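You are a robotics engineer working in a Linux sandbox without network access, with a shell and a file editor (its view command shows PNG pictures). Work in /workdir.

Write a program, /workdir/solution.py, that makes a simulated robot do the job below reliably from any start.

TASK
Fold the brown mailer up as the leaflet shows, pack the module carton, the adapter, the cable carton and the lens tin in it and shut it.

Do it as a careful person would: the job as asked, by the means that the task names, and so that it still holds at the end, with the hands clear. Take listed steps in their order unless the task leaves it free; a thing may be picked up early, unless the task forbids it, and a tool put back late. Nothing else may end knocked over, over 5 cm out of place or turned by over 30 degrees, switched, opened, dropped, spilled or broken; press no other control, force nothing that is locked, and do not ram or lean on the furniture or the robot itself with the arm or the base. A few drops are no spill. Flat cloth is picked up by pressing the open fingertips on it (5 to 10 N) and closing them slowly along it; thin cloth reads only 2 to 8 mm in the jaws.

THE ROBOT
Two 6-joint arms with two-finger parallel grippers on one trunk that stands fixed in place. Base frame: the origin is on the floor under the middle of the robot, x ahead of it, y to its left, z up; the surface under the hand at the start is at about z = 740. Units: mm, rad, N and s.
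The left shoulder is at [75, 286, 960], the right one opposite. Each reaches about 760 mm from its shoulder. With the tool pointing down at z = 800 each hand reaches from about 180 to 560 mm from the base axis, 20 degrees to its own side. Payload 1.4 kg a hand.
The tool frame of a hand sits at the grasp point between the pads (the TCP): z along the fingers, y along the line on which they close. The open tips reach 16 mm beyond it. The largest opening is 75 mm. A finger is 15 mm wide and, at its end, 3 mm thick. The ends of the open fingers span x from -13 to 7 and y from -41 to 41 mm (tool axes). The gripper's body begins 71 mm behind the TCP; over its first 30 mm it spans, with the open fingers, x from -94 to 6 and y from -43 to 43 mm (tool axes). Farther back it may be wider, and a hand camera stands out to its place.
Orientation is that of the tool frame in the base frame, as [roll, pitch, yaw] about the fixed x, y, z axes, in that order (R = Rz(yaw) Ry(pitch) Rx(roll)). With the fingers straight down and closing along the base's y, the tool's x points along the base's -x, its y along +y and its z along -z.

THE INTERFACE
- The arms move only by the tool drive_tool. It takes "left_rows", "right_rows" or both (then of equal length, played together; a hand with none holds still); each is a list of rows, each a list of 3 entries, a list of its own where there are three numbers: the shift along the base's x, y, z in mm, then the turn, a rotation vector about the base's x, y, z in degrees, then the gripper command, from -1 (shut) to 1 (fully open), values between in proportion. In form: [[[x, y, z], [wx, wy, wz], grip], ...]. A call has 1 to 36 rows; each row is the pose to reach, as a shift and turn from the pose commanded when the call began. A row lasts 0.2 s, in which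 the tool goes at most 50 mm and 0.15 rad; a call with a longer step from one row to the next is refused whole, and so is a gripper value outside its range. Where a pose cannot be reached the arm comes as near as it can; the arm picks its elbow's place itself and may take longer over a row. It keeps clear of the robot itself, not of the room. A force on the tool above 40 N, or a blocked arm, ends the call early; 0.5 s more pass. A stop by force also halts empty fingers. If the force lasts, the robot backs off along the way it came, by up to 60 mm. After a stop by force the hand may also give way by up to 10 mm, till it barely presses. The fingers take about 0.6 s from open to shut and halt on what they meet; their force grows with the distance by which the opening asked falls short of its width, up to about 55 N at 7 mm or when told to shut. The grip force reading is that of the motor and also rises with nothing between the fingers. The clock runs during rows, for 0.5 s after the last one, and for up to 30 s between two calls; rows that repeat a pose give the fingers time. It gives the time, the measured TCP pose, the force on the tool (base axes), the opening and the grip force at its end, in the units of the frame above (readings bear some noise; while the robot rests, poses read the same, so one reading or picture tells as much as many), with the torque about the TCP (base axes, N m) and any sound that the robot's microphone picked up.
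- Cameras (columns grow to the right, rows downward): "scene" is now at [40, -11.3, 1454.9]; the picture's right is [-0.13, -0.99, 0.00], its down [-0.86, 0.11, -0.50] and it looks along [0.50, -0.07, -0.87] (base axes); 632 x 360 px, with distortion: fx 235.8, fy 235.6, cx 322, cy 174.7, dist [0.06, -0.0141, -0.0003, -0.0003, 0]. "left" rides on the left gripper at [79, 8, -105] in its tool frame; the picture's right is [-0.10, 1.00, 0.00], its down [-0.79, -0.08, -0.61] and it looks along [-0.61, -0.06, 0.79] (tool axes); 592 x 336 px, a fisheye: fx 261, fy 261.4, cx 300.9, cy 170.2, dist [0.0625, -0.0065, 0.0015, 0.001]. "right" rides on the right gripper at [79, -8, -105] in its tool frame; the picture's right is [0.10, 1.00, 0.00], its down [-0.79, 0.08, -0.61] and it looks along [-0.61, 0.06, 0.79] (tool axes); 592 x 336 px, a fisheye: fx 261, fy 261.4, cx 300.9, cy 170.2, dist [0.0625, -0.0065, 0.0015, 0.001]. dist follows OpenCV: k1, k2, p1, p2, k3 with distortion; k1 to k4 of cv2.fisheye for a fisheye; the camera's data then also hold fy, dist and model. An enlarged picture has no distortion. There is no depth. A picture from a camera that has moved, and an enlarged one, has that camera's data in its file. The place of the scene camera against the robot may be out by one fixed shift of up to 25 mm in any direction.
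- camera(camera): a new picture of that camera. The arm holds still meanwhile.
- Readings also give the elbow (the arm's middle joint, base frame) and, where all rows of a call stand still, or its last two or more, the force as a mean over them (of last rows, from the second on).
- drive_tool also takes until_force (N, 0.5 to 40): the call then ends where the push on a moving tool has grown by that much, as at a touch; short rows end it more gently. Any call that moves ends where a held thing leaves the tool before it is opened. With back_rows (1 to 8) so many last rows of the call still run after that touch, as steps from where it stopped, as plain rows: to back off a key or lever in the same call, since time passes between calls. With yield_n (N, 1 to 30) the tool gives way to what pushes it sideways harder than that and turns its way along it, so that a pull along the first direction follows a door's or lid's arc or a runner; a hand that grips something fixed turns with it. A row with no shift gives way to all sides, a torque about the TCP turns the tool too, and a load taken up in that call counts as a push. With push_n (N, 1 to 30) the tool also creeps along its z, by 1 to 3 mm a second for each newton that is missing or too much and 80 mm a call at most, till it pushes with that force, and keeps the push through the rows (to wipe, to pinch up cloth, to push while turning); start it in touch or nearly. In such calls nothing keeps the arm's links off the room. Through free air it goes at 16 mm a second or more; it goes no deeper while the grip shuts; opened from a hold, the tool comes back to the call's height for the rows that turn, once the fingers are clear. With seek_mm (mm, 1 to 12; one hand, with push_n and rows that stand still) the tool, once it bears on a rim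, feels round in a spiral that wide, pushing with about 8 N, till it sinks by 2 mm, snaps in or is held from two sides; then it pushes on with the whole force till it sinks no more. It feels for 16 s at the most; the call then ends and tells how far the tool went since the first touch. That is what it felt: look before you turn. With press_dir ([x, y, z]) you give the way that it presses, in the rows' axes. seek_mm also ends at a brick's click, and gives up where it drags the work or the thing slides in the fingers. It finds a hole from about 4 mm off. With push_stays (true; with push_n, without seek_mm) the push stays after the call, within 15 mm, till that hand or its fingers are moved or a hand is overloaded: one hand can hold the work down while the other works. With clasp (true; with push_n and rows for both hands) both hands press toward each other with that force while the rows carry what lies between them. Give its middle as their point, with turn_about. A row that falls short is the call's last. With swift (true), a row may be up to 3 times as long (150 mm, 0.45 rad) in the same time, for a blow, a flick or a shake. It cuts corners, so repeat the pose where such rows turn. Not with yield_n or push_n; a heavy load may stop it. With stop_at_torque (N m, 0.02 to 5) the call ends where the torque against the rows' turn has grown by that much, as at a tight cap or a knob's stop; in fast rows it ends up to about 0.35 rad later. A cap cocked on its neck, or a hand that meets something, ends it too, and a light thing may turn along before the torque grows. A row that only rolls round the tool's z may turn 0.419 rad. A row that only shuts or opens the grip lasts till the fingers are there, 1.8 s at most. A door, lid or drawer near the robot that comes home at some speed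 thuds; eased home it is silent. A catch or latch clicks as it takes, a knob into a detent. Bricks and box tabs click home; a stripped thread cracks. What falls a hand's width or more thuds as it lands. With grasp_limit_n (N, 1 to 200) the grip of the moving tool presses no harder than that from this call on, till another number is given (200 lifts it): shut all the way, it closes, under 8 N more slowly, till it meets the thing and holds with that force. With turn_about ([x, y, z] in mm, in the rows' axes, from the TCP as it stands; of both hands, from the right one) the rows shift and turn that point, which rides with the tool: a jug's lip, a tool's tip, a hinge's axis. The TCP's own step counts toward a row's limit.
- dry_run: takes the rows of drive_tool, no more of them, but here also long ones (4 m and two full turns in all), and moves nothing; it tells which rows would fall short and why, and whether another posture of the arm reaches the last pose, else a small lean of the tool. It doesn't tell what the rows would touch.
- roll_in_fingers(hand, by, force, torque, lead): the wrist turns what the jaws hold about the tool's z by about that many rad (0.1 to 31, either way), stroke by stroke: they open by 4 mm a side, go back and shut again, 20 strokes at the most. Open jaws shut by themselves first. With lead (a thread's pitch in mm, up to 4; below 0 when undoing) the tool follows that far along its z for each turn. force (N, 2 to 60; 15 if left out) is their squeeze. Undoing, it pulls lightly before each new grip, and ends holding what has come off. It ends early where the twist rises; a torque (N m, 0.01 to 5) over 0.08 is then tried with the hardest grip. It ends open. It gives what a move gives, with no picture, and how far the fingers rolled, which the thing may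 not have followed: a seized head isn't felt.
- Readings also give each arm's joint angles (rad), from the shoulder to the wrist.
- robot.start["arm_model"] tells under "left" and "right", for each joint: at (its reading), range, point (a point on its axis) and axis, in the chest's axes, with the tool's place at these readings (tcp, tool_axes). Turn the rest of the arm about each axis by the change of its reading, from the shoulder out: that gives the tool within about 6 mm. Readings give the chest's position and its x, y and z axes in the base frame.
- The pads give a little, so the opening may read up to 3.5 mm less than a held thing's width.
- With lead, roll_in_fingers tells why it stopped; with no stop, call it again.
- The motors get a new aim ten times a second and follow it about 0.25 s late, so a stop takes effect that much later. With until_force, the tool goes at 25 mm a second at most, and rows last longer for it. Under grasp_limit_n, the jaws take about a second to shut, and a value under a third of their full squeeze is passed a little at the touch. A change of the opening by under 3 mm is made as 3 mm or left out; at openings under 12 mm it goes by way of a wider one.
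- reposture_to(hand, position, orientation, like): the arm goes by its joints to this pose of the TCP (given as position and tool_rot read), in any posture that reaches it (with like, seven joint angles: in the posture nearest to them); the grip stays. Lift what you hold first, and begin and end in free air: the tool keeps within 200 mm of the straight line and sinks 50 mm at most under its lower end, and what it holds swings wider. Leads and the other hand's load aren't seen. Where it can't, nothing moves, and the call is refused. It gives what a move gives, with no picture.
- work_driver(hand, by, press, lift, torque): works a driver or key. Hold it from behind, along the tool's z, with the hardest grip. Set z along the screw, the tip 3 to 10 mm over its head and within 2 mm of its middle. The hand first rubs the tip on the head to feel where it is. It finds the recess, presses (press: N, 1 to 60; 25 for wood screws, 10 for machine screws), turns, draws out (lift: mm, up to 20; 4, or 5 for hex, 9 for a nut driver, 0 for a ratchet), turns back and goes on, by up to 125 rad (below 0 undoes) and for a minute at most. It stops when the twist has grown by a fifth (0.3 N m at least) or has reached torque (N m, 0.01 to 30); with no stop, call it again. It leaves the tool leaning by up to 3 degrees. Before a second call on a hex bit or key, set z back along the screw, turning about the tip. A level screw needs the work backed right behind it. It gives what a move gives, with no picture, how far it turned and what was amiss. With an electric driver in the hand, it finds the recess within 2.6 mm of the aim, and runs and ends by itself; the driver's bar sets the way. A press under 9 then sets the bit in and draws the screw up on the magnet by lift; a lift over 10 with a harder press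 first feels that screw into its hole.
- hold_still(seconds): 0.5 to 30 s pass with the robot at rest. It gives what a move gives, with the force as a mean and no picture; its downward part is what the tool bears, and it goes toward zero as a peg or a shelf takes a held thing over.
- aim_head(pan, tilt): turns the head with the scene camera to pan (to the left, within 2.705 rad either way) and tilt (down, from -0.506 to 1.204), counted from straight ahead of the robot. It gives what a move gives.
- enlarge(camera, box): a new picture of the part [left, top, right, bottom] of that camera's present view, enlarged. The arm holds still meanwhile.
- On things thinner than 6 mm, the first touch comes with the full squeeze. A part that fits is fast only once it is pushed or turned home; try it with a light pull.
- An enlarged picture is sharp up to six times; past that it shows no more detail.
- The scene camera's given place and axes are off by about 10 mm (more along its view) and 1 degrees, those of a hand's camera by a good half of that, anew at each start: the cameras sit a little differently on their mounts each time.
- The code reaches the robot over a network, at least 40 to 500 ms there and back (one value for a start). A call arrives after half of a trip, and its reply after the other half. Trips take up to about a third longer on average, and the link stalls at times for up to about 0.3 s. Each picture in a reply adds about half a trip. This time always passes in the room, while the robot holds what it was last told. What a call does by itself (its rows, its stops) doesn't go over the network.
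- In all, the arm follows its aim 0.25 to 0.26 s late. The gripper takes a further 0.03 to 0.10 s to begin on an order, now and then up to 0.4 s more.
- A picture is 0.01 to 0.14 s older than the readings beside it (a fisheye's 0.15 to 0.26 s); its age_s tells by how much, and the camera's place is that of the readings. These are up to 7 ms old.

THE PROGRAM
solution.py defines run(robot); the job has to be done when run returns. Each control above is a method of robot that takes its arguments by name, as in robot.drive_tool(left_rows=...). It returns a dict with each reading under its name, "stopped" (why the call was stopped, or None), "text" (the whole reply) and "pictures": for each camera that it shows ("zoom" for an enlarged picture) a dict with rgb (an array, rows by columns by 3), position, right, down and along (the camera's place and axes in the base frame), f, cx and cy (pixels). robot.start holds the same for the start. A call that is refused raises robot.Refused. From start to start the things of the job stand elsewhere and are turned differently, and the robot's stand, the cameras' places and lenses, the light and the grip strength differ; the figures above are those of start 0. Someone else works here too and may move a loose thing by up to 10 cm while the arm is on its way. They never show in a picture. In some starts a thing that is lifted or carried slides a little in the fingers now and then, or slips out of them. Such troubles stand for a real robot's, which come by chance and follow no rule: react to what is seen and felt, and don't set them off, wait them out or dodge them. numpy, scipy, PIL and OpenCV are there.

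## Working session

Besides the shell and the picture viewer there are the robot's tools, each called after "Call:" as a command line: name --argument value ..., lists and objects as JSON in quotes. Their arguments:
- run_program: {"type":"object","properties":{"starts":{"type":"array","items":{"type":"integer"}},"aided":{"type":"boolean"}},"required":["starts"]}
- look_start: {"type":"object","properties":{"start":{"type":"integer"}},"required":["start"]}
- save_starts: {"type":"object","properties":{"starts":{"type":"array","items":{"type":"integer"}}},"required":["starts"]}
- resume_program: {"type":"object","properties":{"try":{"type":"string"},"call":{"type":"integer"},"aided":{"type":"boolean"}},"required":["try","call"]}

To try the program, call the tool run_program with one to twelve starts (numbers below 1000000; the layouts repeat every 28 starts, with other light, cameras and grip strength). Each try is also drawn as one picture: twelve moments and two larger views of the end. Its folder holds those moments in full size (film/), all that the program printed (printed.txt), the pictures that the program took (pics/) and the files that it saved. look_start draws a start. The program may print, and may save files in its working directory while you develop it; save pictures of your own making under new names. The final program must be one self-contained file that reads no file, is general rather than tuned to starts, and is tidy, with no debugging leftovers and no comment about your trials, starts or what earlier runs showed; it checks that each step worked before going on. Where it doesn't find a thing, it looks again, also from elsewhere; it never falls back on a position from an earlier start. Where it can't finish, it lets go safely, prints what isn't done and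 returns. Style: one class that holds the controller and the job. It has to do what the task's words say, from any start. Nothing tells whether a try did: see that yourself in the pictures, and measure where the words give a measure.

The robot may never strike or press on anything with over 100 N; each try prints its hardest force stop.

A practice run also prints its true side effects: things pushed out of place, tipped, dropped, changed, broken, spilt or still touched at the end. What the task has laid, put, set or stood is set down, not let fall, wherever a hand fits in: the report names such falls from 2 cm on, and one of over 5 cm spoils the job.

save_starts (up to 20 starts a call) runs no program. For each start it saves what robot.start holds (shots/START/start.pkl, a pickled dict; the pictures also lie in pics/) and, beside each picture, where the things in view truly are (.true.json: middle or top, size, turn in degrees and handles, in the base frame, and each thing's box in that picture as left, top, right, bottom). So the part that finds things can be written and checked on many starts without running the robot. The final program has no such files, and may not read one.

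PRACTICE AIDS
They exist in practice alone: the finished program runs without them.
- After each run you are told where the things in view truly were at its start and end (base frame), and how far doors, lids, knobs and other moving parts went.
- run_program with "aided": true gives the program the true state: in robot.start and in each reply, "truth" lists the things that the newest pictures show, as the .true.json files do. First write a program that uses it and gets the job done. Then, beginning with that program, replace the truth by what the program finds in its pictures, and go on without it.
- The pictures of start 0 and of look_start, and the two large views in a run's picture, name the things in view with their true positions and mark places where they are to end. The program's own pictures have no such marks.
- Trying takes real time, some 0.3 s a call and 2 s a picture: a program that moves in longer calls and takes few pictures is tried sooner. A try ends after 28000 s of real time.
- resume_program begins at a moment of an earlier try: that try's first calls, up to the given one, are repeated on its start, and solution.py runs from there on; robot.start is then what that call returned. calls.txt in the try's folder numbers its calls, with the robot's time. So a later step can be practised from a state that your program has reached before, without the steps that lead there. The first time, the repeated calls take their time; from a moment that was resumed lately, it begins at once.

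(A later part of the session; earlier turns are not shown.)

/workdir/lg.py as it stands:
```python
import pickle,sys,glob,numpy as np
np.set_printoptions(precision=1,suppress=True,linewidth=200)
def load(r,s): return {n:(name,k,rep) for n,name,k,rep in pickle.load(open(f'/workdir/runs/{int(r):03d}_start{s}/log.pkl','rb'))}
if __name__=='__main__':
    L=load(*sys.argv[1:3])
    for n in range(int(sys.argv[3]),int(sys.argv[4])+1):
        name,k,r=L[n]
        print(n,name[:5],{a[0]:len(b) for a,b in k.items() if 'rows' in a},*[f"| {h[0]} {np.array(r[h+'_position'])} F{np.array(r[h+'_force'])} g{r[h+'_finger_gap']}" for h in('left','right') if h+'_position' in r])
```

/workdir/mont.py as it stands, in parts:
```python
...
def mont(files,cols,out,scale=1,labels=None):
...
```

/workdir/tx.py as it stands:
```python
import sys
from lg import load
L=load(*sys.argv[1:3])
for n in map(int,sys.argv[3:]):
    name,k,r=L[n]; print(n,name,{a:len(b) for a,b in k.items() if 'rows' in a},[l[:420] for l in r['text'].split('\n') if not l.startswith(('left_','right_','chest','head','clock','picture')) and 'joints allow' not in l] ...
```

```bash
cd /workdir; cat src/a_head.py
```

```text
"""Folds a roll-end mailer from its flat blank, packs four things in it and shuts it.

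Lengths are in mm and angles in degrees, but for joint angles and rotation vectors (rad).
A pose is a 4x4 matrix. A hand's pose is that of its fingertips. The mailer's frame has its
origin in the middle of the floor panel, u along the front wall, v toward the lid and w up.
"""
import re
from collections import namedtuple
from itertools import islice, product

import cv2
import numpy as np
from scipy.ndimage import maximum_filter1d
from scipy.optimize import least_squares
from scipy.spatial.transform import Rotation

HANDS = ("left", "right")
SIDE = {"left": -1, "right": 1}
OTHER = {"left": "right", "right": "left"}
JOINTS = [0, 1, 3, 4, 5, 6]
TIP = 16.0
TABLE = 740.0
LAG = np.radians([0.33, 0.45, 0.45, 0.45, 0.4, 0.35])     # a joint trails its command by this much
PLAY = 0.0022                                             # rad, in each gear
STIFFNESS = np.array([80.0, 80.0, 80.0, 10.0, 10.0, 10.0])  # N m / rad, of the motors
FLEX = np.array([0.69, 0.69, 0.69, 6.2, 6.2, 6.2]) / 1000   # rad / N m, of the gears
WEIGHTS = np.array([14.4, 9.6, 4.6, 3.9, 7.8])              # N, of the links from the upper arm out
OPENING = 76.0
CARD = 3.0
UP = np.array([0, 0, 1.0])

HALF_OUTLINE = [
    (0, -102.8), (5.5, -104.3), (9.5, -108.3), (11, -113.8), (95, -113.8), (95, -112.2),
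    (121.6, -110.3), (146.3, -96.3), (146.3, -63), (142.8, -59.3), (142.8, -58), (156.2, -58),
    (156.2, -53.8), (218, -50.8), (218, -41), (220.8, -38.5), (220.8, -21), (218, -18.5),
    (218, 18.5), (220.8, 21), (220.8, 38.5), (218, 41), (218, 50.8), (156.2, 53.8), (156.2, 58),
    (142.8, 58), (142.8, 59.3), (146.3, 63), (146.3, 96.5), (121.6, 110.6), (95, 112.5),
    (95, 114.7), (87.3, 114.7), (87.3, 117.3), (94.8, 118.4), (102.8, 122.2), (110.6, 128.2),
    (120.2, 138.6), (127.4, 148.8), (135.6, 163.4), (135.6, 200.6), (87.3, 217.8), (87.3, 224.2),
    (82.3, 224.2), (82.3, 254), (80.6, 263), (76, 270), (69.6, 274.4), (61, 276.2)]
OUTLINE = np.array(HALF_OUTLINE + [(-u, v) for u, v in HALF_OUTLINE[:0:-1]], float)
BLANK_MIDDLE, BLANK_RADIUS = np.array([0, 56.0, 0]), 145.0

# Where the hands look at the blank from: inward, ahead and spin as in tilt(), then u, v and w.
SURVEY = [(40, -10, -60, 200, -70, 80), (0, -10, 0, 130, -50, 100), (-10, 10, 110, 180, -110, 80),
          (60, -10, 80, 160, 10, 80), (60, -10, 30, 120, 60, 90), (50, 40, -20, 130, -10, 90),
          (10, 60, -10, 130, 30, 80), (20, 70, 80, 180, 80, 170)]

Arm = namedtuple("Arm", "at limits points axes tip")
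View = namedtuple("View", "rgb pose focal centre dist model")
Crease = namedtuple("Crease", "origin out up")
Panel = namedtuple("Panel", "parent crease corners sides rim along")
Thing = namedtuple("Thing", "size paint round hand berth")
Body = namedtuple("Body", "size round place")
Grasp = namedtuple("Grasp", "frame tip width")
Push = namedtuple("Push", "landing bearing length shift turn")

# Colours as logarithms of red and of blue over green, less those of the mat.
PAINTS = {"mat": (0, 0), "card": (0.44, -0.12), "white": (0.25, 0.18), "blue": (-0.18, 0.58),
          "yellow": (0.38, -0.8), "green": (-0.26, -0.18), "red": (1.0, 0.1)}
DARK, HIDDEN = len(PAINTS), len(PAINTS) + 1
THINGS = {"module carton": Thing((42, 66, 24), "white", False, "left", (-34, 26)),
          "adapter": Thing((40, 58, 18), "blue", False, "left", (-27, -21)),
          "cable carton": Thing((38, 58, 17), "yellow", False, "right", (36, 27)),
          "lens tin": Thing((38, 38, 20), "green", True, "right", (36, -19))}

# Where the hands come near the table while they fold, in the mailer's frame.
HALF_ELBOW_ROOM = [(320, -170), (320, -75), (262, -75), (262, 130), (160, 130), (160, 290)]
MAP_CORNER, MAP_SIZE, MAP_STEP = np.array([150, -650]), (700, 1300), 2.5


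class Trouble(Exception):
    """A step cannot be done."""


# ---------------------------------------------------------------- poses

def turn(vector):
    return cv2.Rodrigues(np.asarray(vector, float))[0]


def turn_vector(rotation):
    return Rotation.from_matrix(rotation).as_rotvec()


def rot_x(degrees):
    return turn([np.radians(degrees), 0, 0])


def rot_y(degrees):
    return turn([0, np.radians(degrees), 0])


def rot_z(degrees):
    return turn([0, 0, np.radians(degrees)])


def pose(rotation=np.eye(3), at=(0, 0, 0)):
    matrix = np.eye(4)
    matrix[:3, :3], matrix[:3, 3] = rotation, at
    return matrix


def invert(matrix):
    return pose(matrix[:3, :3].T, -matrix[:3, :3].T @ matrix[:3, 3])


def carry(matrix, points):
    return np.asarray(points, float) @ matrix[:3, :3].T + matrix[:3, 3]


def nudge(six):
    return pose(turn(six[3:6]), six[:3])


def slide(u, v, degrees):
    return pose(rot_z(degrees), (u, v, 0))


def gap_between(start, end):
    """Shift and rotation vector that lead from one pose to another."""
    return end[:3, 3] - start[:3, 3], turn_vector(end[:3, :3] @ start[:3, :3].T)


def blend(start, end, share):
    shift, spin = gap_between(start, end)
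    return pose(turn(spin * share) @ start[:3, :3], start[:3, 3] + shift * share)


def squared(matrix):
    left, _, right = np.linalg.svd(matrix)
    return left @ right


def unit(vector):
    vector = np.asarray(vector, float)
    return vector / (np.linalg.norm(vector, axis=-1, keepdims=True) + 1e-12)


def heading(matrix):
    return np.degrees(np.arctan2(matrix[1, 0], matrix[0, 0]))


def level(matrix):
    """The nearest pose of a card that lies on the table."""
    return pose(rot_z(heading(matrix)), (*matrix[:2, 3], TABLE + CARD / 2))


def wrap(degrees):
    return (degrees + 180) % 360 - 180


def aim(along, camera_side):
    """Hand rotation with the fingers along one direction and the camera toward another."""
    z = unit(along)
    y = unit(np.cross(z, camera_side))
    return np.column_stack([np.cross(y, z), y, z])


def lean(degrees, toward, camera_side=None):
    """Hand rotation with the fingers off plumb, pointing to a bearing counted from v toward -u.
    The camera is level with the fingers on the robot's side, if no other side is given."""
    if camera_side is None:
        camera_side = rot_z(toward) @ (-np.sign(toward), 0, 0)
    return aim(rot_z(toward) @ rot_x(degrees) @ (0, 0, -1), camera_side)


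def tilt(hand, inward, ahead, spin=0):
    """Hand rotation in the mailer's frame: from plumb with the camera toward the robot, the camera
    is spun to the hand's own side, and the fingers are pointed ahead and toward the middle."""
    s = SIDE[hand]
    return rot_y(s * inward) @ rot_x(ahead) @ rot_z(s * spin) @ aim((0, 0, -1), (0, -1, 0))


def swung(crease, degrees):
    """Direction from a crease along its panel at that fold, and the way the panel moves there."""
    c, s = np.cos(np.radians(degrees)), np.sin(np.radians(degrees))
    out, up = np.array(crease.out, float), np.array(crease.up, float)
    return c * out + s * up, c * up - s * out


def grip_for(gap):
    return min(1, 2 * gap / OPENING - 1)


def backed(tip, distance):
    return tip @ pose(at=(0, 0, -distance))


def raised(place, height):
    return pose(at=(0, 0, height)) @ place


def hand_points(gap):
    """Points all over the fingers, the gripper's body and the camera, in the hand's frame."""
    sections = [(0, 6, 3), (12, 16, 4.5), (21, 24, 6), (32, 34, 9), (41, 44, 12), (52, 56, 16), (68, 94, 22)]
    fingers = [(x, side * (gap / 2 + y), -z) for z, width, thickness in sections
               for x in np.linspace(-width, 6, 2 + width // 14) for y in (0, thickness) for side in (1, -1)]
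    body = [(x, y, -z) for x in range(-94, 7, 20) for y in np.linspace(-43, 43, 6) for z in (82, 111)]
    camera = [(x, y, -z) for x in (75, 97) for y in (-20, 0, 20) for z in (122, 146)]
    return np.array(fingers + body + camera)


def tip_corner(rotation, direction):
    """The point of the shut fingers' end that is foremost in a direction, in the hand's frame."""
    return np.clip(5 * np.asarray(direction, float) @ rotation, -1, 1) * (6, 3, 0)


def pad_tip(rotation, grip, side):
    """The end of the pad of that finger which is on the given side, in the hand's frame."""
    return np.array([0, np.sign(rotation[:, 1] @ side) * (grip + 1) * OPENING / 4, 0])


# ---------------------------------------------------------------- arms

def make_arm(model, chest):
    tool = pose(squared(np.array(model["tool_axes"]).T), np.add(model["tcp"], chest))
    return Arm(np.array(model["at"])[JOINTS], np.array(model["range"])[JOINTS],
               np.array(model["point"])[JOINTS] + chest, unit(np.array(model["axis"])[JOINTS]),
               tool @ pose(at=(0, 0, TIP)))


def chain(arm, angles):
    """Fingertip pose, and a point on and the direction of each joint's axis."""
    link, points, axes = np.eye(4), np.empty((6, 3)), np.empty((6, 3))
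    for i in range(6):
        points[i], axes[i] = carry(link, arm.points[i]), link[:3, :3] @ arm.axes[i]
        rotation = turn(arm.axes[i] * (angles[i] - arm.at[i]))
        link = link @ pose(rotation, arm.points[i] - rotation @ arm.points[i])
    return link @ arm.tip, points, axes


def forward(arm, angles):
    return chain(arm, angles)[0]


def jacobian(arm, angles):
    tip, points, axes = chain(arm, angles)
    return tip, np.vstack([np.cross(axes, tip[:3, 3] - points).T, axes.T])


def sag(arm, angles):
    """How far the links' weight turns each joint beyond its motor."""
    tip, points, axes = chain(arm, angles)
    centres = np.vstack([(points[1:4] + points[2:5]) / 2, carry(tip, [(-44, 0, -180), (-38, 0, -129)])])
    borne = np.triu(np.ones((6, 5)), -1) * WEIGHTS
    lever = (borne @ centres - borne.sum(1)[:, None] * points) / 1000
    torque = axes[:, 1] * lever[:, 0] - axes[:, 0] * lever[:, 1]
    return FLEX * torque + PLAY * np.tanh(torque / 0.06)


def digging(arm, angles, way):
    """How many newtons a drag of one newton adds to the push of a fingertip that slides this way on the table."""
    jac = jacobian(arm, angles)[1][:3]
    give = jac / STIFFNESS @ jac[2]
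    return way @ give / give[2]


def corrected(arm, errors):
    """The arm with its joints' zeros and the seat of its base put right."""
    middle = pose(at=(400, 0, 800))
    seat = middle @ nudge(errors[6:12]) @ invert(middle)
    return Arm(arm.at - errors[:6], arm.limits, carry(seat, arm.points), arm.axes @ seat[:3, :3].T,
               seat @ arm.tip)


def joint_room(arm, margin):
    """The joints' ranges less a margin; the elbow stays a little bent."""
    low, high = arm.limits[:, 0] + margin, arm.limits[:, 1] - margin
    low[2] = 0.3 + margin
    return low, high


def inverse(arm, goal, angles, margin=0.03):
    """Joint angles near the given ones that reach the goal, or None."""
    weight = np.array([1, 1, 1, 200, 200, 200.0])
    low, high = joint_room(arm, margin)
    for _ in range(40):
        tip, jac = jacobian(arm, angles)
        error = np.concatenate(gap_between(tip, goal)) * weight
        if np.abs(error).max() < 0.05:
            return angles
        jac = jac * weight[:, None]
        step = np.linalg.solve(jac.T @ jac + 25 * np.eye(6), jac.T @ error)
        angles = np.clip(angles + step * min(1, 0.4 / np.abs(step).max()), low, high)
    return None


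def nearly(arm, goal, angles, margin=0.03):
    """Joint angles that bring the fingertips to the goal with the hand up to 12 degrees off, or None."""
    room = joint_room(arm, margin)
    fit = least_squares(lambda x: np.concatenate(gap_between(forward(arm, x), goal)) * (1, 1, 1, 20, 20, 20),
                        np.clip(angles, *room), bounds=room, max_nfev=30)
    return fit.x if np.linalg.norm(fit.fun[:3]) < 1 and np.linalg.norm(fit.fun[3:]) < 4.2 else None


# ---------------------------------------------------------------- pictures

def make_view(picture):
    axes = squared(np.array([picture["right"], picture["down"], picture["along"]], float).T)
    return View(picture["rgb"], pose(axes, picture["position"]),
                np.array([picture["f"], picture.get("fy", picture["f"])]),
                np.array([picture["cx"], picture["cy"]]), picture.get("dist"), picture.get("model"))


def project(view, points, camera=None):
    """Pixels of points in the base frame."""
    local = carry(invert(view.pose if camera is None else camera), points)
    k = view.dist
    if view.model == "fisheye":
        radius = np.hypot(local[..., 0], local[..., 1]) + 1e-9
        t = np.arctan2(radius, local[..., 2])
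        bent = t * (1 + t**2 * (k[0] + t**2 * (k[1] + t**2 * (k[2] + t**2 * k[3]))))
        flat = local[..., :2] * (bent / radius)[..., None]
    else:
        flat = local[..., :2] / np.maximum(local[..., 2:], 1e-3)
        if view.model:
            r2 = np.minimum((flat**2).sum(-1, keepdims=True), 4)
            flat = flat * (1 + k[0] * r2 + k[1] * r2**2 + k[4] * r2**3)
    return flat * view.focal + view.centre


def sample(image, pixels):
    pixels = np.clip(pixels, -1e4, 1e4).astype(np.float32)
    return cv2.remap(image, pixels[..., 0], pixels[..., 1], cv2.INTER_LINEAR)


def top_view(view, corner, size, step, height):
    """The picture laid on a level plane; rows run along x and columns along y."""
    x, y = np.meshgrid(np.arange(0, size[0], step), np.arange(0, size[1], step), indexing="ij")
    grid = np.stack([x + corner[0], y + corner[1], np.full(x.shape, height)], -1)
    return sample(view.rgb, project(view, grid))


def card_map(rgb):
    """+1 on brown card, -1 on the green mat, 0 elsewhere."""
    r, g, b = np.moveaxis(rgb.astype(np.float32), -1, 0)
    total = r + g + b + 30
    brown = ((r - g) / total > 0.015) & ((g - b) / total > 0.02) & (b > 0.35 * r) & (total > 150)
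    green = ((g - r) / total > 0.03) & (g > b) & (total > 110)
    return brown.astype(np.float32) - green


def outline_marks(polygon, step=5.0):
    """Points along an anticlockwise outline, with its direction and outward normal there."""
    points, along = [], []
    for start, end in zip(polygon, np.roll(polygon, -1, 0)):
        length = np.linalg.norm(end - start)
        if length >= 7:
            count = max(1, int((length - 3) / step))
            shares = (1.5 + (length - 3) * (np.arange(count) + 0.5) / count) / length
            points += [start + (end - start) * share for share in shares]
            along += [(end - start) / length] * count
    points, along = np.array(points), np.array(along)
    zero = np.zeros(len(points))
    return np.c_[points, zero], np.c_[along, zero], np.c_[along[:, 1], -along[:, 0], zero]


def find_card_edges(view, points, along, outward, reach):
    """Looks across each expected edge for a step from card to mat."""
    pixels = project(view, points)
    tangent = project(view, points + along) - pixels
    normal = unit(np.c_[tangent[:, 1], -tangent[:, 0]])
    normal *= np.sign((normal * (project(view, points + outward) - pixels)).sum(1))[:, None]
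    steps = np.arange(-reach - 4, reach + 4.01, 0.5)
    image = cv2.GaussianBlur(view.rgb.astype(np.float32), (0, 0), 0.7)
    strip = sample(image, pixels[:, None] + normal[:, None] * steps[None, :, None])
    kind = card_map(strip)
    fall = strip[:, 6:-10, 0] - strip[:, 10:-6, 0]
    score = fall / (strip[:, 6:-10, 0] + 20) * (kind[:, 2:-14] > 0) * (kind[:, 16:] < 0)
    rows, best = np.arange(len(points)), score.argmax(1)
    found = (score[rows, best] > 0.05) & (best > 0) & (best < score.shape[1] - 1)
    best = np.clip(best, 1, score.shape[1] - 2)
    a, b, c = (fall[rows, best + k] for k in (-1, 0, 1))
    offset = steps[8:-8][best] + 0.5 * np.clip(0.5 * (a - c) / np.minimum(a - 2 * b + c, -1e-6), -1, 1)
    return found, (pixels + normal * offset[:, None])[found], normal[found]


def blank_marks(blank):
    points, along, outward = outline_marks(OUTLINE)
    return (carry(blank, points + (0, 0, CARD / 2)), along @ blank[:3, :3].T,
            outward @ blank[:3, :3].T)


def locate_camera(view, blank, search=True):
    """The camera's pose as the flat blank shows it, with the covariance of that; or None."""
    points, along, outward = blank_marks(blank)
    kind = cv2.GaussianBlur(card_map(view.rgb), (0, 0), 2)
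    probes = np.stack([points - 7 * outward, points + 7 * outward])
    swings = np.radians(np.arange(-12, 12.1, 1.5))

    def contrast(camera):
        inside, outside = sample(kind, project(view, probes, camera))
        return (np.maximum(inside, 0) * np.maximum(-outside, 0)).sum()

    if search:
        view = view._replace(pose=max((view.pose @ pose(turn([a, b, c])) for a in swings for b in swings
                                       for c in swings[4:-4:2]), key=contrast))
    for reach in np.array([14, 10, 6, 3, 3]) * max(1, view.focal[0] / 400):
        found, pixels, normal = find_card_edges(view, points, along, outward, round(reach))
        if found.sum() < 50:
            return None

        def misfit(six):
            seen = project(view, points[found], view.pose @ nudge(six))
            return np.r_[((seen - pixels) * normal).sum(1), six[:3] * 0.03, six[3:] * 6]

        fit = least_squares(misfit, np.zeros(6), loss="cauchy", f_scale=max(0.5, reach / 6),
                            x_scale=[1, 1, 1, 0.01, 0.01, 0.01])
        view = view._replace(pose=view.pose @ nudge(fit.x))
    if np.median(np.abs(fit.fun)) > 0.5:
        return None
    return view.pose, np.linalg.inv(fit.jac.T @ fit.jac + 1e-6 * np.eye(6))
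```

```bash
cd /workdir; cat src/aa_card.py src/ab_items.py src/dev.py
```

```text
# ---------------------------------------------------------------- the mailer in any state of folding

def both_sides(half):
    return half + [(-u, v) for u, v in half[::-1]]


def make_panels():
    """Each panel on the flat blank, after the one that it hangs on."""
    ear = [(95, 59.3), (142.8, 59.3), (146.3, 63), (146.3, 96.4), (121.6, 110.4), (95, 112.3)]
    wing = [(87.3, 117.3), (102.8, 122.2), (120.2, 138.6), (135.6, 163.4), (135.6, 200.6), (87.3, 217.8)]
    table = {"floor": (None, (0, 0), (0, 1), both_sides([(98.2, -56.5), (98.2, 56.5)])),
             "front wall": ("floor", (0, -56.5), (0, -1), both_sides([(95, -113.8), (95, -56.5)])),
             "back wall": ("floor", (0, 56.5), (0, 1), both_sides([(95, 56.5), (95, 114.7)])),
             "lid": ("back wall", (0, 114.7), (0, 1), both_sides([(87.3, 114.7), (87.3, 224.2)])),
             "tuck": ("lid", (0, 224.2), (0, 1), both_sides([(82.3, 224.2), (82.3, 254), (76, 270), (61, 276.2)]))}
    for hand, s in SIDE.items():
        for name, parent, hinge, corners in [
                ("front ear", "front wall", 95, np.multiply(ear, (1, -1))),
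                ("back ear", "back wall", 95, ear),
                ("wing", "lid", 87.3, wing),
                ("outer wall", "floor", 98.2, [(98.2, -58), (156.2, -58), (156.2, 58), (98.2, 58)]),
                ("wall top", f"{hand} outer wall", 156.2, [(156.2, -53.7), (163.1, -53.7), (163.1, 53.7), (156.2, 53.7)]),
                ("inner wall", f"{hand} wall top", 163.1, [(163.1, -53.6), (218, -50.8), (218, 50.8), (163.1, 53.6)])]:
            table[f"{hand} {name}"] = (parent, (s * hinge, 0), (s, 0), np.multiply(corners, (s, 1)))
    panels = {}
    for name, (parent, hinge, out, corners) in table.items():
        corners = np.array(corners, float)
        corners = corners[cv2.convexHull(corners.astype(np.float32), returnPoints=False).ravel()]
        points, along, _ = outline_marks(corners, 4.0)
        normals = unit(np.roll(corners, -1, 0) - corners) @ [[0, -1], [1, 0]]
        crease = Crease(np.r_[hinge, 0.0], np.r_[out, 0.0], UP)
        inset = np.outer(np.abs((points - crease.origin) @ crease.out) < 0.1, crease.out)
        panels[name] = Panel(parent, crease, np.c_[corners, 0 * corners[:, 0]],
                             np.c_[normals, -(normals * corners).sum(1)],
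                             np.vstack([points + (UP + inset) * CARD / 2, points - UP * CARD / 2]),
                             np.vstack([along, along]))
    return panels


PANELS = make_panels()
TRAY = {name: 0 if name in ("floor", "lid", "tuck") or "wing" in name else 90 for name in PANELS}
LIKELY_FOLDS = {f"{hand} outer wall": [{f"{hand} wall top": top, f"{hand} inner wall": inner}
                                       for top, inner in [(0, 0), (30, 5), (60, 5), (65, 30), (70, 55), (90, 90)]]
                for hand in HANDS}
LIKELY_FOLDS["lid"] = [{"tuck": fold} for fold in (0, 20, 45, 70, 90)]


def panel_poses(box, folds):
    poses = {None: box}
    for name, panel in PANELS.items():
        origin, out, up = panel.crease
        rotation = turn(np.radians(folds.get(name, 0)) * np.cross(out, up))
        poses[name] = poses[panel.parent] @ pose(rotation, origin - rotation @ origin)
    return poses


def on_lid(lid, tuck, distance, outside=0.0):
    """A point on the tuck flap that far from the lid's edge, the way along it and the way it folds."""
    hinge = Crease(np.array([0, 57.5, 58.2]), (0, 0, 1), (0, -1, 0))
    along, normal = swung(hinge, lid + tuck)
    return hinge.origin + 109.5 * swung(hinge, lid)[0] + distance * along - outside * normal, along, normal


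def hanging_on(names):
    """These panels and all that fold along with them."""
    names = list(names)
    for name, panel in PANELS.items():
        if panel.parent in names and name not in names:
            names.append(name)
    return names


def seen_rims(view, poses, names):
    """Pixels on the rims of these panels that no card hides, with the rims' normals there
    and the length of rim that each stands for."""
    points = np.vstack([carry(poses[name], PANELS[name].rim) for name in names])
    along = np.vstack([PANELS[name].along @ poses[name][:3, :3].T for name in names])
    for name, panel in PANELS.items():
        back = invert(poses[name])
        local, eye = carry(back, points), carry(back, view.pose[:3, 3])
        face = np.sign(eye[2]) * (CARD / 2 - 0.2)
        share = (face - local[:, 2]) / (eye[2] - local[:, 2] + 1e-9)
        crossing = local[:, :2] + share[:, None] * (eye - local)[:, :2]
        clear = (share < 0) | ((crossing @ panel.sides[:, :2].T + panel.sides[:, 2]).max(1) > -0.3)
        points, along = points[clear], along[clear]
    pixels = project(view, points)
    tangent = project(view, points + along) - pixels
    return pixels, unit(tangent[:, ::-1] * (1, -1)), np.linalg.norm(tangent, axis=1)


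def silhouette(view, poses, names=PANELS):
    covered = np.zeros(view.rgb.shape[:2], np.uint8)
    for name in names:
        cv2.fillConvexPoly(covered, np.int32(project(view, carry(poses[name], PANELS[name].corners)) * 16), 1, 8, 4)
    return covered


def silhouette_sum(view, poses, layer):
    covered = silhouette(view, poses)
    return cv2.mean(layer, covered)[0] * cv2.countNonZero(covered)


def rough_lid(view, box, folds):
    """The lid's fold by the mailer's silhouette in a view from the side."""
    brown = cv2.morphologyEx(np.float32(card_map(view.rgb) > 0), cv2.MORPH_OPEN, np.ones((5, 5)))
    return max(range(90, -16, -5), key=lambda lid: max(
        silhouette_sum(view, panel_poses(box, {**folds, "lid": lid, "tuck": tuck}), brown - 0.4) for tuck in (0, 45, 90)))


def make_judge(view, blur):
    """A function that tells how well the picture bears out a pose and state of the mailer."""
    r, g, _ = np.moveaxis(view.rgb.astype(np.float32) + 20, -1, 0)
    layers = cv2.GaussianBlur(np.dstack([np.log(r + g), 2 * np.log(r / g)]), (0, 0), blur)
    slopes = np.dstack([cv2.Scharr(layers, -1, 1, 0), cv2.Scharr(layers, -1, 0, 1)]) * (blur + 0.5) / 1.6
    kind = card_map(view.rgb)
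    height, width = np.array(kind.shape) // 2

    def judge(box, folds, ignored=()):
        poses = panel_poses(box, folds)
        pixels, normal, length = seen_rims(view, poses, [name for name in PANELS if name not in ignored])
        if not len(pixels):
            return 0.0
        slope = sample(slopes, pixels[None])[0]
        strength = np.linalg.norm(slope[:, :2] * normal[:, :1] + slope[:, 2:] * normal[:, 1:], axis=1)
        column, row = np.clip(np.round(pixels / 2), 0, (width - 1, height - 1)).astype(int).T
        crowd = np.bincount(row * width + column, length, height * width).reshape(height, width)
        crowd = sample(cv2.GaussianBlur(crowd.astype(np.float32), (0, 0), 1.2), pixels[None] / 2)[0] * 6
        score = (length / np.maximum(crowd, 1) * (strength / (1 + strength) - 0.3)).sum()
        if ignored:
            return score
        return score + 0.01 * silhouette_sum(view, poses, kind)

    return judge


def match_shadow(view, box, folds, turns, reach):
    """The mailer's rough pose near the given one, by matching its shape with the brown in the picture."""
    step, half, eye = 4.0, 75, view.pose[:3, 3]
    corner = box[:2, 3] - reach - half * step
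    brown = np.maximum(card_map(top_view(view, corner, [2 * (reach + half * step)] * 2, step, TABLE)), 0)
    best = (0, box)
    for yaw in turns:
        turned, shape = box @ pose(rot_z(yaw)), np.zeros((2 * half + 1,) * 2, np.float32)
        poses = panel_poses(turned, folds)
        for name, panel in PANELS.items():
            rays = carry(poses[name], panel.corners) - eye
            cast = eye + rays * (TABLE - eye[2]) / rays[:, 2:] - box[:3, 3]
            cv2.fillConvexPoly(shape, np.int32(np.round(cast[:, 1::-1] / step)) + half, 1)
        score = cv2.matchTemplate(brown, 2 * shape - cv2.dilate(shape, np.ones((11, 11))), cv2.TM_CCORR) / shape.sum()
        if score.max() > best[0]:
            cell = np.array(np.unravel_index(score.argmax(), score.shape))
            best = (score.max(), pose(turned[:3, :3], (*((cell + half) * step + corner), box[2, 3])))
    return best


def climb(score, start, steps):
    """Steps along one axis at a time, with ever shorter steps, to where the score is highest."""
    place, best = np.array(start, float), score(start)
    for step in (np.diag(steps), np.diag(steps) / 3):
        for _ in range(12):
            value, index = max((score(place + move), i) for i, move in enumerate([*step, *-step]))
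            if value <= best:
                break
            place, best = place + [*step, *-step][index], value
    return place


def fit_mailer(view, box, folds, loose):
    """Score, pose and folds of the mailer; the folds of the loose panels are sought in their ranges."""
    folds = dict(folds)
    for blur in (3.0, 1.5):
        judge = make_judge(view, blur)
        box = box @ slide(*climb(lambda x: judge(box @ slide(*x), folds, hanging_on(loose)),
                                 np.zeros(3), np.array([1, 1, 0.5]) * blur))
    for _ in range(2):
        for name, (low, high) in loose.items():
            trials = [{name: fold} for fold in np.arange(low, high + 1, 2.5)]
            trials += [{**trial, **further} for trial in trials[::2] for further in LIKELY_FOLDS.get(name, [])
                       if set(further) <= set(loose)]
            folds.update(max(trials, key=lambda trial: judge(box, {**folds, **trial})))
    judge = make_judge(view, 0.8)

    def state(x):
        return box @ slide(*x[:3]), {**folds, **dict(zip(loose, x[3:]))}

    best = state(climb(lambda x: judge(*state(x)), [0, 0, 0, *(folds[name] for name in loose)],
                       [0.8, 0.8, 0.4] + [1.5] * len(loose)))
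    return judge(*best), *best


# ---------------------------------------------------------------- the things to pack

def paint_map(rgb):
    """The number in PAINTS of each pixel's colour, which is judged against the mat's."""
    logs = np.log(cv2.GaussianBlur(rgb.astype(np.float32), (0, 0), 0.7) + 12)
    shades = np.dstack([logs[..., 0] - logs[..., 1], logs[..., 2] - logs[..., 1], logs[..., 1]])
    mat = card_map(rgb) < 0
    shades -= np.median(shades[mat], axis=0) if mat.sum() > 500 else (-0.27, -0.2, 5)
    paints = np.linalg.norm(shades[..., None, :2] - np.array(list(PAINTS.values())), axis=-1).argmin(-1)
    paints[np.isin(paints, (paint("white"), paint("card"))) & (shades[..., 2] < -0.8)] = DARK
    return paints


def paint(name):
    return list(PAINTS).index(name)


def body_corners(body):
    """The corners of a thing's foot and of its top."""
    if body.round:
        foot = [rot_z(angle) @ (body.size[0] / 2, 0, 0) for angle in range(0, 360, 20)]
    else:
        foot = np.array([(1, 1, 0), (-1, 1, 0), (-1, -1, 0), (1, -1, 0)]) * body.size / 2
    return carry(body.place, foot), carry(body.place, foot + UP * body.size[2])


def close_up(view, image, point, half=150, scale=2.0):
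    """A square view of an image around a point, with `scale` pixels to a millimetre there."""
    ray = point - view.pose[:3, 3]
    camera, distance = pose(aim(ray, view.pose[:3, 0]), view.pose[:3, 3]), np.linalg.norm(ray)
    across, down = np.meshgrid(*[(np.arange(2 * half) - half) / scale] * 2)
    grid = carry(camera, np.dstack([across, down, np.full(down.shape, distance)]))
    return View(sample(image, project(view, grid)), camera, scale * distance, half, None, None)


def fit_body(view, layers, body):
    """A thing's pose near the given one, and how well (up to 1) the picture bears it out.
    The layers tell what may be a part of the thing, what has its own colour and what is ground."""
    near = close_up(view, layers, carry(body.place, UP * body.size[2]))
    near.rgb[..., :2] = cv2.morphologyEx(near.rgb[..., :2], cv2.MORPH_CLOSE, np.ones((9, 9)))

    def shape(points):
        hull = cv2.convexHull(np.int32(np.clip(project(near, points), -999, 999) * 16))
        return cv2.fillConvexPoly(np.zeros(near.rgb.shape[:2], np.uint8), hull, 1, 8, 4)

    def judge(x):
        foot, top = body_corners(body._replace(place=body.place @ slide(*x)))
        whole = shape(np.vstack([foot, top]))
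        part, own = cv2.mean(near.rgb, shape(top) if body.round else whole)[:2]
        ring = cv2.dilate(whole, np.ones((17, 17))) - whole
        return part * min(1, 0.7 + own) + cv2.mean(near.rgb, ring)[2] - 1

    tries = [climb(judge, (0, 0, yaw), (6, 6, 12)) for yaw in ([0] if body.round else range(0, 180, 45))]
    best = climb(judge, max(tries, key=judge), (1, 1, 0 if body.round else 2))
    return judge(best), body._replace(place=body.place @ slide(*best))


def find_thing(view, paints, thing, corner, size, height=TABLE):
    """Score and body of the best match for a thing that stands within a rectangle, or (0, None)."""
    own = np.float32(paints == paint(thing.paint))
    grey = np.isin(paints, (paint("white"), DARK, HIDDEN))
    ground = np.isin(paints, (paint("mat"), paint("card"), HIDDEN))
    layers, step, margin = np.float32(np.dstack([np.maximum(own, 0.9 * grey), own, ground])), 3.0, 60
    corner = np.subtract(corner, margin)
    plan = top_view(view._replace(rgb=layers), corner, np.add(size, 2 * margin), step, height + thing.size[2])
    middle, around = cv2.blur(plan, (9, 9)), cv2.blur(plan[..., 2], (37, 37))
    peaks = (middle[..., 0] * np.minimum(1, 4 * middle[..., 1]) * around)[20:-20, 20:-20].copy()
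    width, length, thickness = thing.size
    lies = [thing.size] if thing.round else [thing.size, (thickness, length, width)]
    best = (0, None)
    for _ in range(3):
        _, peak, _, (column, row) = cv2.minMaxLoc(peaks)
        if peak < 0.15:
            break
        cv2.circle(peaks, (column, row), 15, 0, -1)
        place = pose(at=(*(corner + margin + step * np.array([row, column])), height))
        for lie, trust in zip(lies, (1, 0.9)):
            if best[0] < 0.85:
                score, body = fit_body(view, layers, Body(np.array(lie), thing.round, place))
                best = max(best, (score * trust, body), key=lambda found: found[0])
    return best


# ---------------------------------------------------------------- the table's map

def cells(points):
    """Row and column of points on the map."""
    index = np.round((np.asarray(points)[..., :2] - MAP_CORNER) / MAP_STEP)
    return np.int32(np.clip(index, 0, np.divide(MAP_SIZE, MAP_STEP) - 1))


def patch(*polygons):
    """The map's cells within these polygons."""
    mask = np.zeros(np.int32(np.divide(MAP_SIZE, MAP_STEP)), np.uint8)
    for polygon in polygons:
        cv2.fillPoly(mask, [cells(polygon)[:, ::-1].copy()], 1)
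    return mask


def disc(radius):
    return cv2.getStructuringElement(cv2.MORPH_ELLIPSE, (2 * round(radius / MAP_STEP) + 1,) * 2)


def widened(layer, radius):
    return cv2.dilate(layer, disc(radius))


def shadow(eye, points):
    """What a convex thing hides of the table."""
    cast = eye + (points - eye) * (TABLE - eye[2]) / (points[:, 2:] - eye[2])
    return patch(cv2.convexHull(np.float32(cast[:, :2]))[:, 0])


def flat(place, outline):
    return carry(place, np.c_[outline, np.zeros(len(outline))])


def headroom(heights, tip, gap, laden=False):
    """How far a hand is above all that stands on the table."""
    points = carry(tip, hand_points(gap))
    if laden:
        points = np.vstack([points, tip[:3, 3] + [(x, y, -6) for x in (-30, 0, 30) for y in (-30, 0, 30)]])
    return (points[:, 2] - TABLE - heights[tuple(cells(points).T)]).min()


def grasp_on(body, bearing, degrees, short=0):
    """A grasp with the fingers leaning toward a bearing in the thing's frame, short of its middle."""
    slope, across = np.radians(degrees), np.radians(bearing)
    tip = pose(rot_y(-degrees) @ aim((0, 0, -1), (-1, 0, 0)),
               ((body.size[2] / 2 - 4) * np.tan(slope) - short, 0, 4.5 + 5 * np.sin(slope) ** 2))
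    width = body.size[0] if body.round else body.size[int(abs(np.cos(across)) > 0.7)]
    return Grasp(body.place @ pose(rot_z(bearing)), tip, width)


def berth_frame(thing, width):
    """Where a grasp's frame is to come in the mailer. In the back row the thing is tipped
    forward, which keeps the hand off the lid."""
    u, v = thing.berth
    if v < 0:
        return pose(rot_z(90), (u, v, CARD / 2))
    return pose(rot_x(18), (u, v - width / 2, CARD / 2)) @ pose(rot_z(0 if u < 0 else 180), (0, width / 2, 0))


# ---------------------------------------------------------------- pushing the flat blank
# Places on the table are complex numbers here; those on the blank count from its middle.

def spot_of(points):
    return np.asarray(points)[..., 0] + 1j * np.asarray(points)[..., 1]


def point_of(spots, height=TABLE):
    return np.stack([np.real(spots), np.imag(spots), np.full(np.shape(spots), height)], -1)


def make_pushes():
    """Ways to push with a fingertip on a straight piece of the blank's rim: where the tip lands, where
    it bears, and the blank's shift and turn along the way, as friction all over its face makes them."""
    def distance(point):
        return -cv2.pointPolygonTest(np.float32(OUTLINE), point[:2].tolist(), True)

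    rows, shares = [], np.linspace(0, 1, 7)
    for point, along, outward in zip(*outline_marks(OUTLINE, 17)):
        if all(13 < distance(point + 15 * outward + side * along) < 16.5 for side in (-8, 0, 8)):
            contact, out = spot_of(point - BLANK_MIDDLE), spot_of(outward)
            for slant, length in product((-0.4, 0, 0.4), (8, 15, 25, 40, 60, 90, 130, 180, 250)):
                force = -out * np.exp(1j * slant)
                spin = (np.conj(contact) * force).imag / BLANK_RADIUS**2
                way = shares * length / abs(force + 1j * spin * contact)
                rows.append((contact + 15 * out, contact + 5 * out, length,
                             force * way * np.exp(0.5j * spin * way) * np.sinc(spin * way / (2 * np.pi)), spin * way))
    return Push(*map(np.array, zip(*rows)))


PUSHES = make_pushes()


def blank_state(box):
    return spot_of(carry(box, BLANK_MIDDLE)), np.radians(heading(box))


def blank_at(middle, yaw):
    return pose(rot_z(np.degrees(yaw)), point_of(middle, TABLE + CARD / 2)) @ pose(at=-BLANK_MIDDLE)


def pushed(middle, yaw, stages):
    """The blank's middle and yaw and the fingertip's place at these stages of every push."""
    middles, yaws = middle + np.exp(1j * yaw) * PUSHES.shift[:, stages], yaw + PUSHES.turn[:, stages]
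    return middles, yaws, middles + np.exp(1j * yaws) * PUSHES.bearing[:, None]


def blank_miss(middle, yaw, goal):
    """How far the blank is from its goal; up to 9 is near enough."""
    shift, spin = middle - blank_state(goal)[0], wrap(np.degrees(yaw) - heading(goal))
    return np.sqrt(shift.real**2 + (0.4 * shift.imag) ** 2 + (2.2 * spin) ** 2)
    def note(self, *a):
        print(f"[{self.robot.n}]", *[np.round(x, 2).tolist() if isinstance(x, (np.ndarray, float, np.floating)) else x for x in a])

    def mark(self, name):
        import pickle
        if os.path.exists(f'mark_{name}.pkl') and name in self.__dict__.setdefault('marked', set()): return
        self.__dict__.setdefault('marked', set()).add(name)
        d = {k: v for k, v in self.__dict__.items() if k != 'robot'}
        d['reading'] = {k: v for k, v in d['reading'].items() if k != 'pictures'}
        d['arms'] = {h: tuple(a) for h, a in d['arms'].items()}; d['true'] = {h: tuple(a) for h, a in d['true'].items()}
        d['things'] = {k: tuple(b) for k, b in d['things'].items()}
        d['scene'] = tuple(d['scene']._replace(rgb=d['scene'].rgb * 0))
        pickle.dump((self.robot.n, d), open(f'mark_{name}.pkl', 'wb'))
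        print('MARK', name, 'call', self.robot.n, 'clock', self.reading.get('clock'))

    def state(self, **k):
        pass

    def tell(self, label='', hands=HANDS, pic=False):
        if pic: self.snap()
        shown = self.__dict__.setdefault('shown', {})
        s = ' '.join(f"{k}={v:.0f}" for k, v in sorted(self.robot.fresh.items()) if abs(v - shown.get(k, 0)) > 1.4 or (not hands and abs(v) > 1.4))
        shown.update({k: v for k, v in self.robot.fresh.items() if f'{k}=' in s})
        m = [x for x in self.robot.truth or [] if x['name'] == 'brown mailer']
        b = f" box{[int(c) for c in m[0]['centre']]} {m[0]['yaw']:.0f} t{m[0]['tilt']}" if m else ''
        if b != shown.get('box'): s += b; shown['box'] = b
        for h in hands:
            B = invert(self.box)
            s += f" | {h[0]} at{np.round(carry(B, self.actual(h)[:3, 3])).astype(int).tolist()} err{np.round(B[:3,:3] @ (self.actual(h)[:3, 3] - self.goal(h)[:3, 3])).astype(int).tolist()} F{np.round(B[:3,:3] @ self.reading[h + '_force']).astype(int).tolist()}"
        print(f"[{self.robot.n}] {label}: {s}".replace(', ', ','))

    def snap(self):
        return self.zoom(carry(self.box, [(-230, -130, 0), (230, -130, 0), (-150, 200, 60), (150, 200, 60)]))


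import builtins, os
def print(*a, **k):
    if __name__ == 'core': return builtins.print(*a)
    with open('notes.txt', 'a') as f: builtins.print(*a, file=f)


class Proxy:
    def __init__(self, robot, n=0):
        self._r, self.n, self.start, self.Refused, self.truth, self.log = robot, n, robot.start, robot.Refused, robot.start.get('truth'), []
        self.known, self.fresh = {}, {}
    def __getattr__(self, name):
        f = getattr(self._r, name)
        def call(**k):
            self.n += 1
            r = f(**k)
            self.truth = r.get('truth', self.truth)
            if 'truth' in r:
                self.fresh = {short(x['name']): x['now'] for x in r['truth'] if 'now' in x}; self.known.update(self.fresh)
            self.log.append((self.n, name, k, {a: b for a, b in r.items() if a != 'pictures'}))
            if r.get('stopped') and 'left the tool' not in str(r['stopped']): print(f'[{self.n}] STOP', str(r['stopped'])[:90])
            for line in r['text'].split('\n'):
                if any(w in line.lower() for w in ('sound', 'click', 'thud', 'heard', 'crack')): print(f'[{self.n}] SOUND', line)
            return r
        return call


def run(robot):
    import pickle, base64, zlib, traceback, time
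    t0 = time.time()
    if STATE:
        key = min(STATE, key=lambda k: abs(k[-1] - robot.start['clock']) + 30 * np.abs(np.subtract(k[:-1], robot.start.get('left_joint angles', k[:-1]))).sum()) if 'clock' in robot.start else None
        if key is None:
            key = min(STATE, key=lambda k: pick(STATE[k], robot.start))
        n, d = pickle.loads(zlib.decompress(base64.b64decode(STATE[key])))
        p = Packer.__new__(Packer); p.__dict__.update(d); p.robot = Proxy(robot, n)
        p.arms = {h: Arm(*a) for h, a in p.arms.items()}; p.true = {h: Arm(*a) for h, a in p.true.items()}; p.scene = View(*p.scene); revive(p)
    else:
        p = Packer(Proxy(robot))
    try:
        experiment(p)
    except Exception:
        print(traceback.format_exc()); builtins.print(p.robot.n, ' '.join(x.name for x in traceback.extract_tb(__import__('sys').exc_info()[2])[2:]), traceback.format_exc().splitlines()[-1][:200])
    pickle.dump(p.robot.log, open('log.pkl', 'wb'))
    builtins.print('real time', round(time.time() - t0), 'cpu', round(time.process_time()))


def mkst(p):
    def st(R, at, push=None, off=(0, 0, 0), **k):
        B = p.box
        if push is not None: k['push'] = B[:3, :3] @ np.array(push, float)
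        return dict(pose=B @ pose(R, np.array(at, float) - R @ np.array(off, float)), **k)
    return st

def ang(p, name):
    return p.robot.fresh.get(name, float('nan'))

def short(name):
    name = name.replace('brown mailer ', '')
    for a, b in [('left ', 'l'), ('right ', 'r'), ('lid wing', 'W'), ('wing', 'W'), ('wall top', 'T'), ('outer wall', 'O'), ('inner wall', 'I'), ('front ear', 'fe'), ('back ear', 'be'), ('front wall', 'F'), ('back wall', 'B'), ('tuck flap', 'K'), ('tuck', 'K'), ('lid', 'L')]:
        name = name.replace(a, b)
    return name

LONG = {short(n): n for n in PANELS}
def folds(**k): return {LONG[a]: b for a, b in k.items()}

def revive(p):
    for k, v in dict(head=(0, 1.0), bias={h: np.zeros(6) for h in HANDS}, clicks=0, locked=set(), owed={}, things={}, packed=[], clutter=None, bare=None, edge=None).items(): p.__dict__.setdefault(k, v)
    if p.edge is not None: p.__dict__.setdefault('home', pose(rot_z(-90), (max(395, p.edge + 144) if p.edge < 275 else p.edge + 88, 0, 741.5)))
    p.folds = {**dict.fromkeys(PANELS, 0), **p.folds}
    p.things = {k: Body(*b) for k, b in p.things.items()}

def pick(raw, start):
    import pickle, base64, zlib
    n, d = pickle.loads(zlib.decompress(base64.b64decode(raw)))
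    cam = list(start['pictures'].values())[0]
    return np.abs(np.subtract(cam['position'], View(*d['scene']).pose[:3, 3])).sum()
```

```bash
cd /workdir; cat s.sh n.sh; W=190 ./n.sh 72 6 440 | head -90
```

```text
#!/bin/bash
# s.sh RUN: short story of each start (tries per step, troubles)
for d in /workdir/runs/$(printf %03d $1)_start${2:-*}; do
echo "== ${d##*start}"; python3 - $d <<'P'
import sys,re
out=[];n=0;sl=0;lift=0
for l in open(sys.argv[1]+'/notes.txt'):
    l=l.strip()
    if 'inspect' in l: n+=1
    elif 'lifted' in l: lift+=1
    elif l.startswith('MARK'):
        k=l.split()[1]
        if k.startswith('caged'): continue
        k=''.join(w[:1] if i else w[:4] for i,w in enumerate(k.replace('_the','').split('_')))
        out.append(f"{k}@{l.split()[3]}"+(f"x{n}" if n!=1 else '')+(f"(l{lift})" if lift>1 else '')); n=lift=0
    elif 'SLACK' in l: sl+=1
    elif not l.startswith('[') or 'STOP' in l or 'ASTRAY' in l or ('SOUND' in l and 'click' not in l) or 'end:' in l: out.append('\n  '+l[:150]+'\n ')
print(' '.join(out).replace('\n  \n','\n'),'slack',sl)
P
done
#!/bin/bash
# n.sh RUN START [FROM_CALL]: notes
f=$(ls -d /workdir/runs/$(printf %03d $1)_start$2)/notes.txt
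grep -v '^    \|Traceback' $f | grep -v 'spot .* None 0.[89]' | grep -v '^  File' | awk -v n=${3:-0} '{ if (match($0,/^\[[0-9]+\]/)) k=substr($0,2,RLENGTH-2)+0; if (k>=n) print }' | sed 's/, /,/g; s/\.0\b//g; s/  */ /g' | sed -E "s/ (lbe|rbe|lfe|rfe|lO|rO|F|B)=(8[7-9]|9[01])\b//g; s/ (lT|rT|lI|rI)=(8[4-9]|9[0-6])\b//g" | cut -c1-${W:-170}
[443] inspect 800 [423.88,-6.62] -86.97 L=0/-2 lW=94/94 rW=-0/-1
MARK folding_the_left_wing call 443 clock 857.1
[457] inspect 766 [423.8,-6.39] -87.09 L=0/-2 lW=93/94 rW=94/94
MARK folding_the_right_wing call 457 clock 894.8
[475] inspect 798 [423.87,-7.13] -86.72 L=5/1 K=45/48
[483] near: K=98 L=32 lW=94 rW=94 box[426,-6,741] -86 t0 | r at[8,-9,131] err[-2,7,5] F[0,0,4]
[485] both 47: K=112 L=44 | r at[9,-13,99] err[-1,2,1] F[0,-3,4]
[487] both 53: K=118 L=50 | r at[10,-16,91] err[0,2,1] F[0,-1,4]
[489] both 61: K=122 L=57 | r at[10,-18,82] err[0,2,1] F[-3,1,4]
[490] both 67: K=120 L=63 | r at[10,-21,75] err[0,1,0] F[2,-3,5]
[491] entered 74: K=116 L=70 | r at[9,-26,70] err[-2,-1,-2] F[1,-4,6]
[493] pressed 74: K=108 L=70 lI=97 lT=82 lW=94 rT=82 rW=94
[498] inspect 1064 [422.9,-7.68] -86.6 L=92/66 K=84/102
[500] side view 65
[503] inspect 1003 [422.63,-7.7] -86.6 L=55/66 K=2/102
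shutting the lid: the right hand has missed the card
[521] inspect 1040 [422.63,-7.7] -86.47 L=92/66 K=84/102
[523] side view 5
[526] inspect 274 moved [423.35,-7.39] -86.59 L=13/66 K=78/102
[528] inspect 633 moved [423.1,-7.64] -86.6 L=36/66 lW=121/94 rW=123/94
[541] near: K=102 L=65 | r at[8,-10,121] err[-2,7,-5] F[-1,0,2]
shutting the lid: the lid catches
[551] inspect 1049 [422.85,-7.92] -86.47 L=67/65 K=107/102
[553] side view 5
[556] inspect 280 moved [423.33,-7.62] -86.62 L=13/65 K=76/102
[558] inspect 691 moved [422.97,-8.1] -86.5 L=36/65 lW=136/94 rW=126/94
[571] near: box[426,-7,741] -86 t0 | r at[8,-10,121] err[-2,6,-5] F[0,0,0]
shutting the lid: the lid catches
[581] inspect 1033 [422.72,-8.38] -86.52 L=67/64 K=104/102
[583] side view 5
[586] inspect 272 moved [423.17,-7.81] -86.47 L=10/64 K=91/102
[588] inspect 708 [422.67,-8.35] -86.6 L=36/64 lW=136/94 rW=126/94
[597] near: K=85 L=45 | r at[12,-15,123] err[2,2,-3] F[4,-6,1]
[600] both 48: K=108 L=52 | r at[11,-14,98] err[1,1,-1] F[3,-4,2]
[603] both 55: L=58 | r at[10,-19,91] err[0,-1,1] F[1,-3,0]
[608] both 64: K=113 L=65 | r at[10,-21,80] err[0,-1,-1] F[-3,0,2]
[609] both 67: L=67 | r at[11,-22,76] err[1,0,1] F[0,0,5]
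[610] entered 74: K=106 L=73 | r at[10,-27,71] err[0,-2,-2] F[4,-7,4]
[612] pressed 94: K=88 L=92 lW=94 rI=97 rT=82 rW=94
[617] inspect 1044 [422.7,-8.85] -86.35 L=96/92 K=110/88
[619] side view 5
[622] inspect 278 moved [423.38,-9.07] -86.24 L=10/92 K=89/88
[624] inspect 683 [423.1,-8.85] -86.24 L=36/92 lW=100/94 rW=130/94
Given up: shutting the lid did not succeed in 5 tries. Not done: shutting the lid
[631] end: lW=94 rI=97 rT=82 rW=94 box[426,-8,741] -86 t0
```

```bash
cd /workdir; W=190 ./n.sh 72 0 100 | head -70; python3 tx.py 72 0 132 188 | cut -c1-250
```

```text
[101] meant [493.03,33.19] 178.84
[104] inspect 781 moved [483.53,30.7] 167.23 
[106] spot cable carton right 0.91 [474.33,-399.33] 76
[113] holds 36.7 38 25.8
[114] holds 36.7 38 25.6
[114] move cable carton to [475,-475] 57.61
[121] holds 36.7 38 26
[130] spot cable carton None 0.72 [445,-458] -39
[131] spot lens tin None 0.64 [398.67,-456] 16
[132] STOP stopped in row 7 (right hand): the arm was blocked; the commanded pose is now the measured
pushing the flat mailer: a move was cut short: stopped in row 7 (right hand): the arm was blocked; the commanded pose is now the measured one
[137] inspect 781 [483.32,30.85] 167.23 
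[140] push 43-175j 250: box[452,-94,742] -157 t0 | l at[158,104,0] err[4,3,0] F[1,-3,2]
[142] meant [407.08,-115.8] -150.04
[145] inspect 614 moved [454.53,-94.99] -157.04 
[148] push -151-136j 250: box[420,-114,742] -147 t0 | l at[78,-150,1] err[-7,-3,0] F[-4,1,2]
[150] meant [340.26,-162.8] -110.62
[153] inspect 694 moved [421.92,-114.07] -146.87 
[157] push -187+1j 250: box[329,-97,742] -101 t0 | r at[-120,-177,-1] err[2,1,-1] F[-1,1,2]
[159] meant [339.53,-74.04] -99.54
[162] inspect 853 moved [331.7,-97.94] -100.79 
[166] push 226-26j 130: box[354,-32,742] -88 t0 | r at[126,121,-1] err[-4,2,0] F[2,-4,4]
[168] meant [372.7,-26.49] -84.43
[171] inspect 919 moved [357.06,-31.98] -88.2 
[175] push 226-86j 40: box[363,7,742] -89 t0 | r at[183,-6,-2] err[-7,5,-1] F[2,-2,2]
[177] meant [371.17,4.48] -87.44
[180] inspect 974 [366.05,6.83] -89.3 
[186] spot cable carton None 0.72 [445,-458] -39
[187] spot lens tin None 0.64 [398.67,-456] 16
[188] STOP stopped in row 7 (right hand): the arm was blocked; the commanded pose is now the measured
Given up: a move was cut short: stopped in row 7 (right hand): the arm was blocked; the commanded pose is now the measured one. Not done: bringing it into place; folding the tray; packing th
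[193] end: 
132 drive_tool {'left_rows': 8, 'right_rows': 8} ['the right forearm leant on something, up to 25 N', 'stops so far: 1', 'stopped in row 7 (right hand): the arm was blocked; the commanded pose is now the measured one']
188 drive_tool {'left_rows': 8, 'right_rows': 8} ['the right forearm leant on something, up to 22 N', 'stops so far: 2', 'stopped in row 7 (right hand): the arm was blocked; the commanded pose is now the measured one']
```

```bash
cd /workdir; ls runs/072_start6/pics | tail -30; ls runs/072_start6/film; cat mont.py | head -30
```

```text
624_scene.json
624_scene.png
625_zoom.json
625_zoom.png
627_right.json
627_right.png
629_scene.json
629_scene.png
630_zoom.json
630_zoom.png
631_scene.json
631_scene.png
632_zoom.json
632_zoom.png
660_scene.json
660_scene.png
661_zoom.json
661_zoom.png
663_right.json
663_right.png
665_scene.json
665_scene.png
666_zoom.json
666_zoom.png
667_scene.json
667_scene.png
668_zoom.json
668_zoom.png
675_zoom.json
675_zoom.png
00_0s.png
01_64s.png
02_165s.png
03_288s.png
04_484s.png
05_630s.png
06_779s.png
07_973s.png
08_1032s.png
09_1087s.png
10_1195s.png
11_1229s.png
import cv2, numpy as np, sys
def mont(files,cols,out,scale=1,labels=None):
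    ims=[cv2.imread(f) if isinstance(f,str) else f for f in files]
    h=max(i.shape[0] for i in ims); w=max(i.shape[1] for i in ims)
    rows=(len(ims)+cols-1)//cols
    M=np.zeros((rows*h,cols*w,3),np.uint8)
    for k,i in enumerate(ims):
        i=i.copy()
        if labels: cv2.putText(i,str(labels[k]),(5,20),0,0.7,(0,255,255),2)
        M[(k//cols)*h:(k//cols)*h+i.shape[0],(k%cols)*w:(k%cols)*w+i.shape[1]]=i
    if scale!=1: M=cv2.resize(M,None,fx=scale,fy=scale,interpolation=cv2.INTER_AREA if scale<1 else cv2.INTER_CUBIC)
    cv2.imwrite(out,M)
```

```bash
cd /workdir; ls runs/072_start6/pics | grep right.png | tail -6; python3 -c "
from mont import mont
import glob
f=sorted(glob.glob('runs/072_start6/pics/*_right.png'))[-5:]
g=sorted(glob.glob('runs/072_start9/pics/*_right.png'))[-1:]
mont([f[0],f[1],f[-1],g[0]],2,'tmp/m.png')"
```

```text
451_right.png
544_right.png
567_right.png
597_right.png
627_right.png
663_right.png
```

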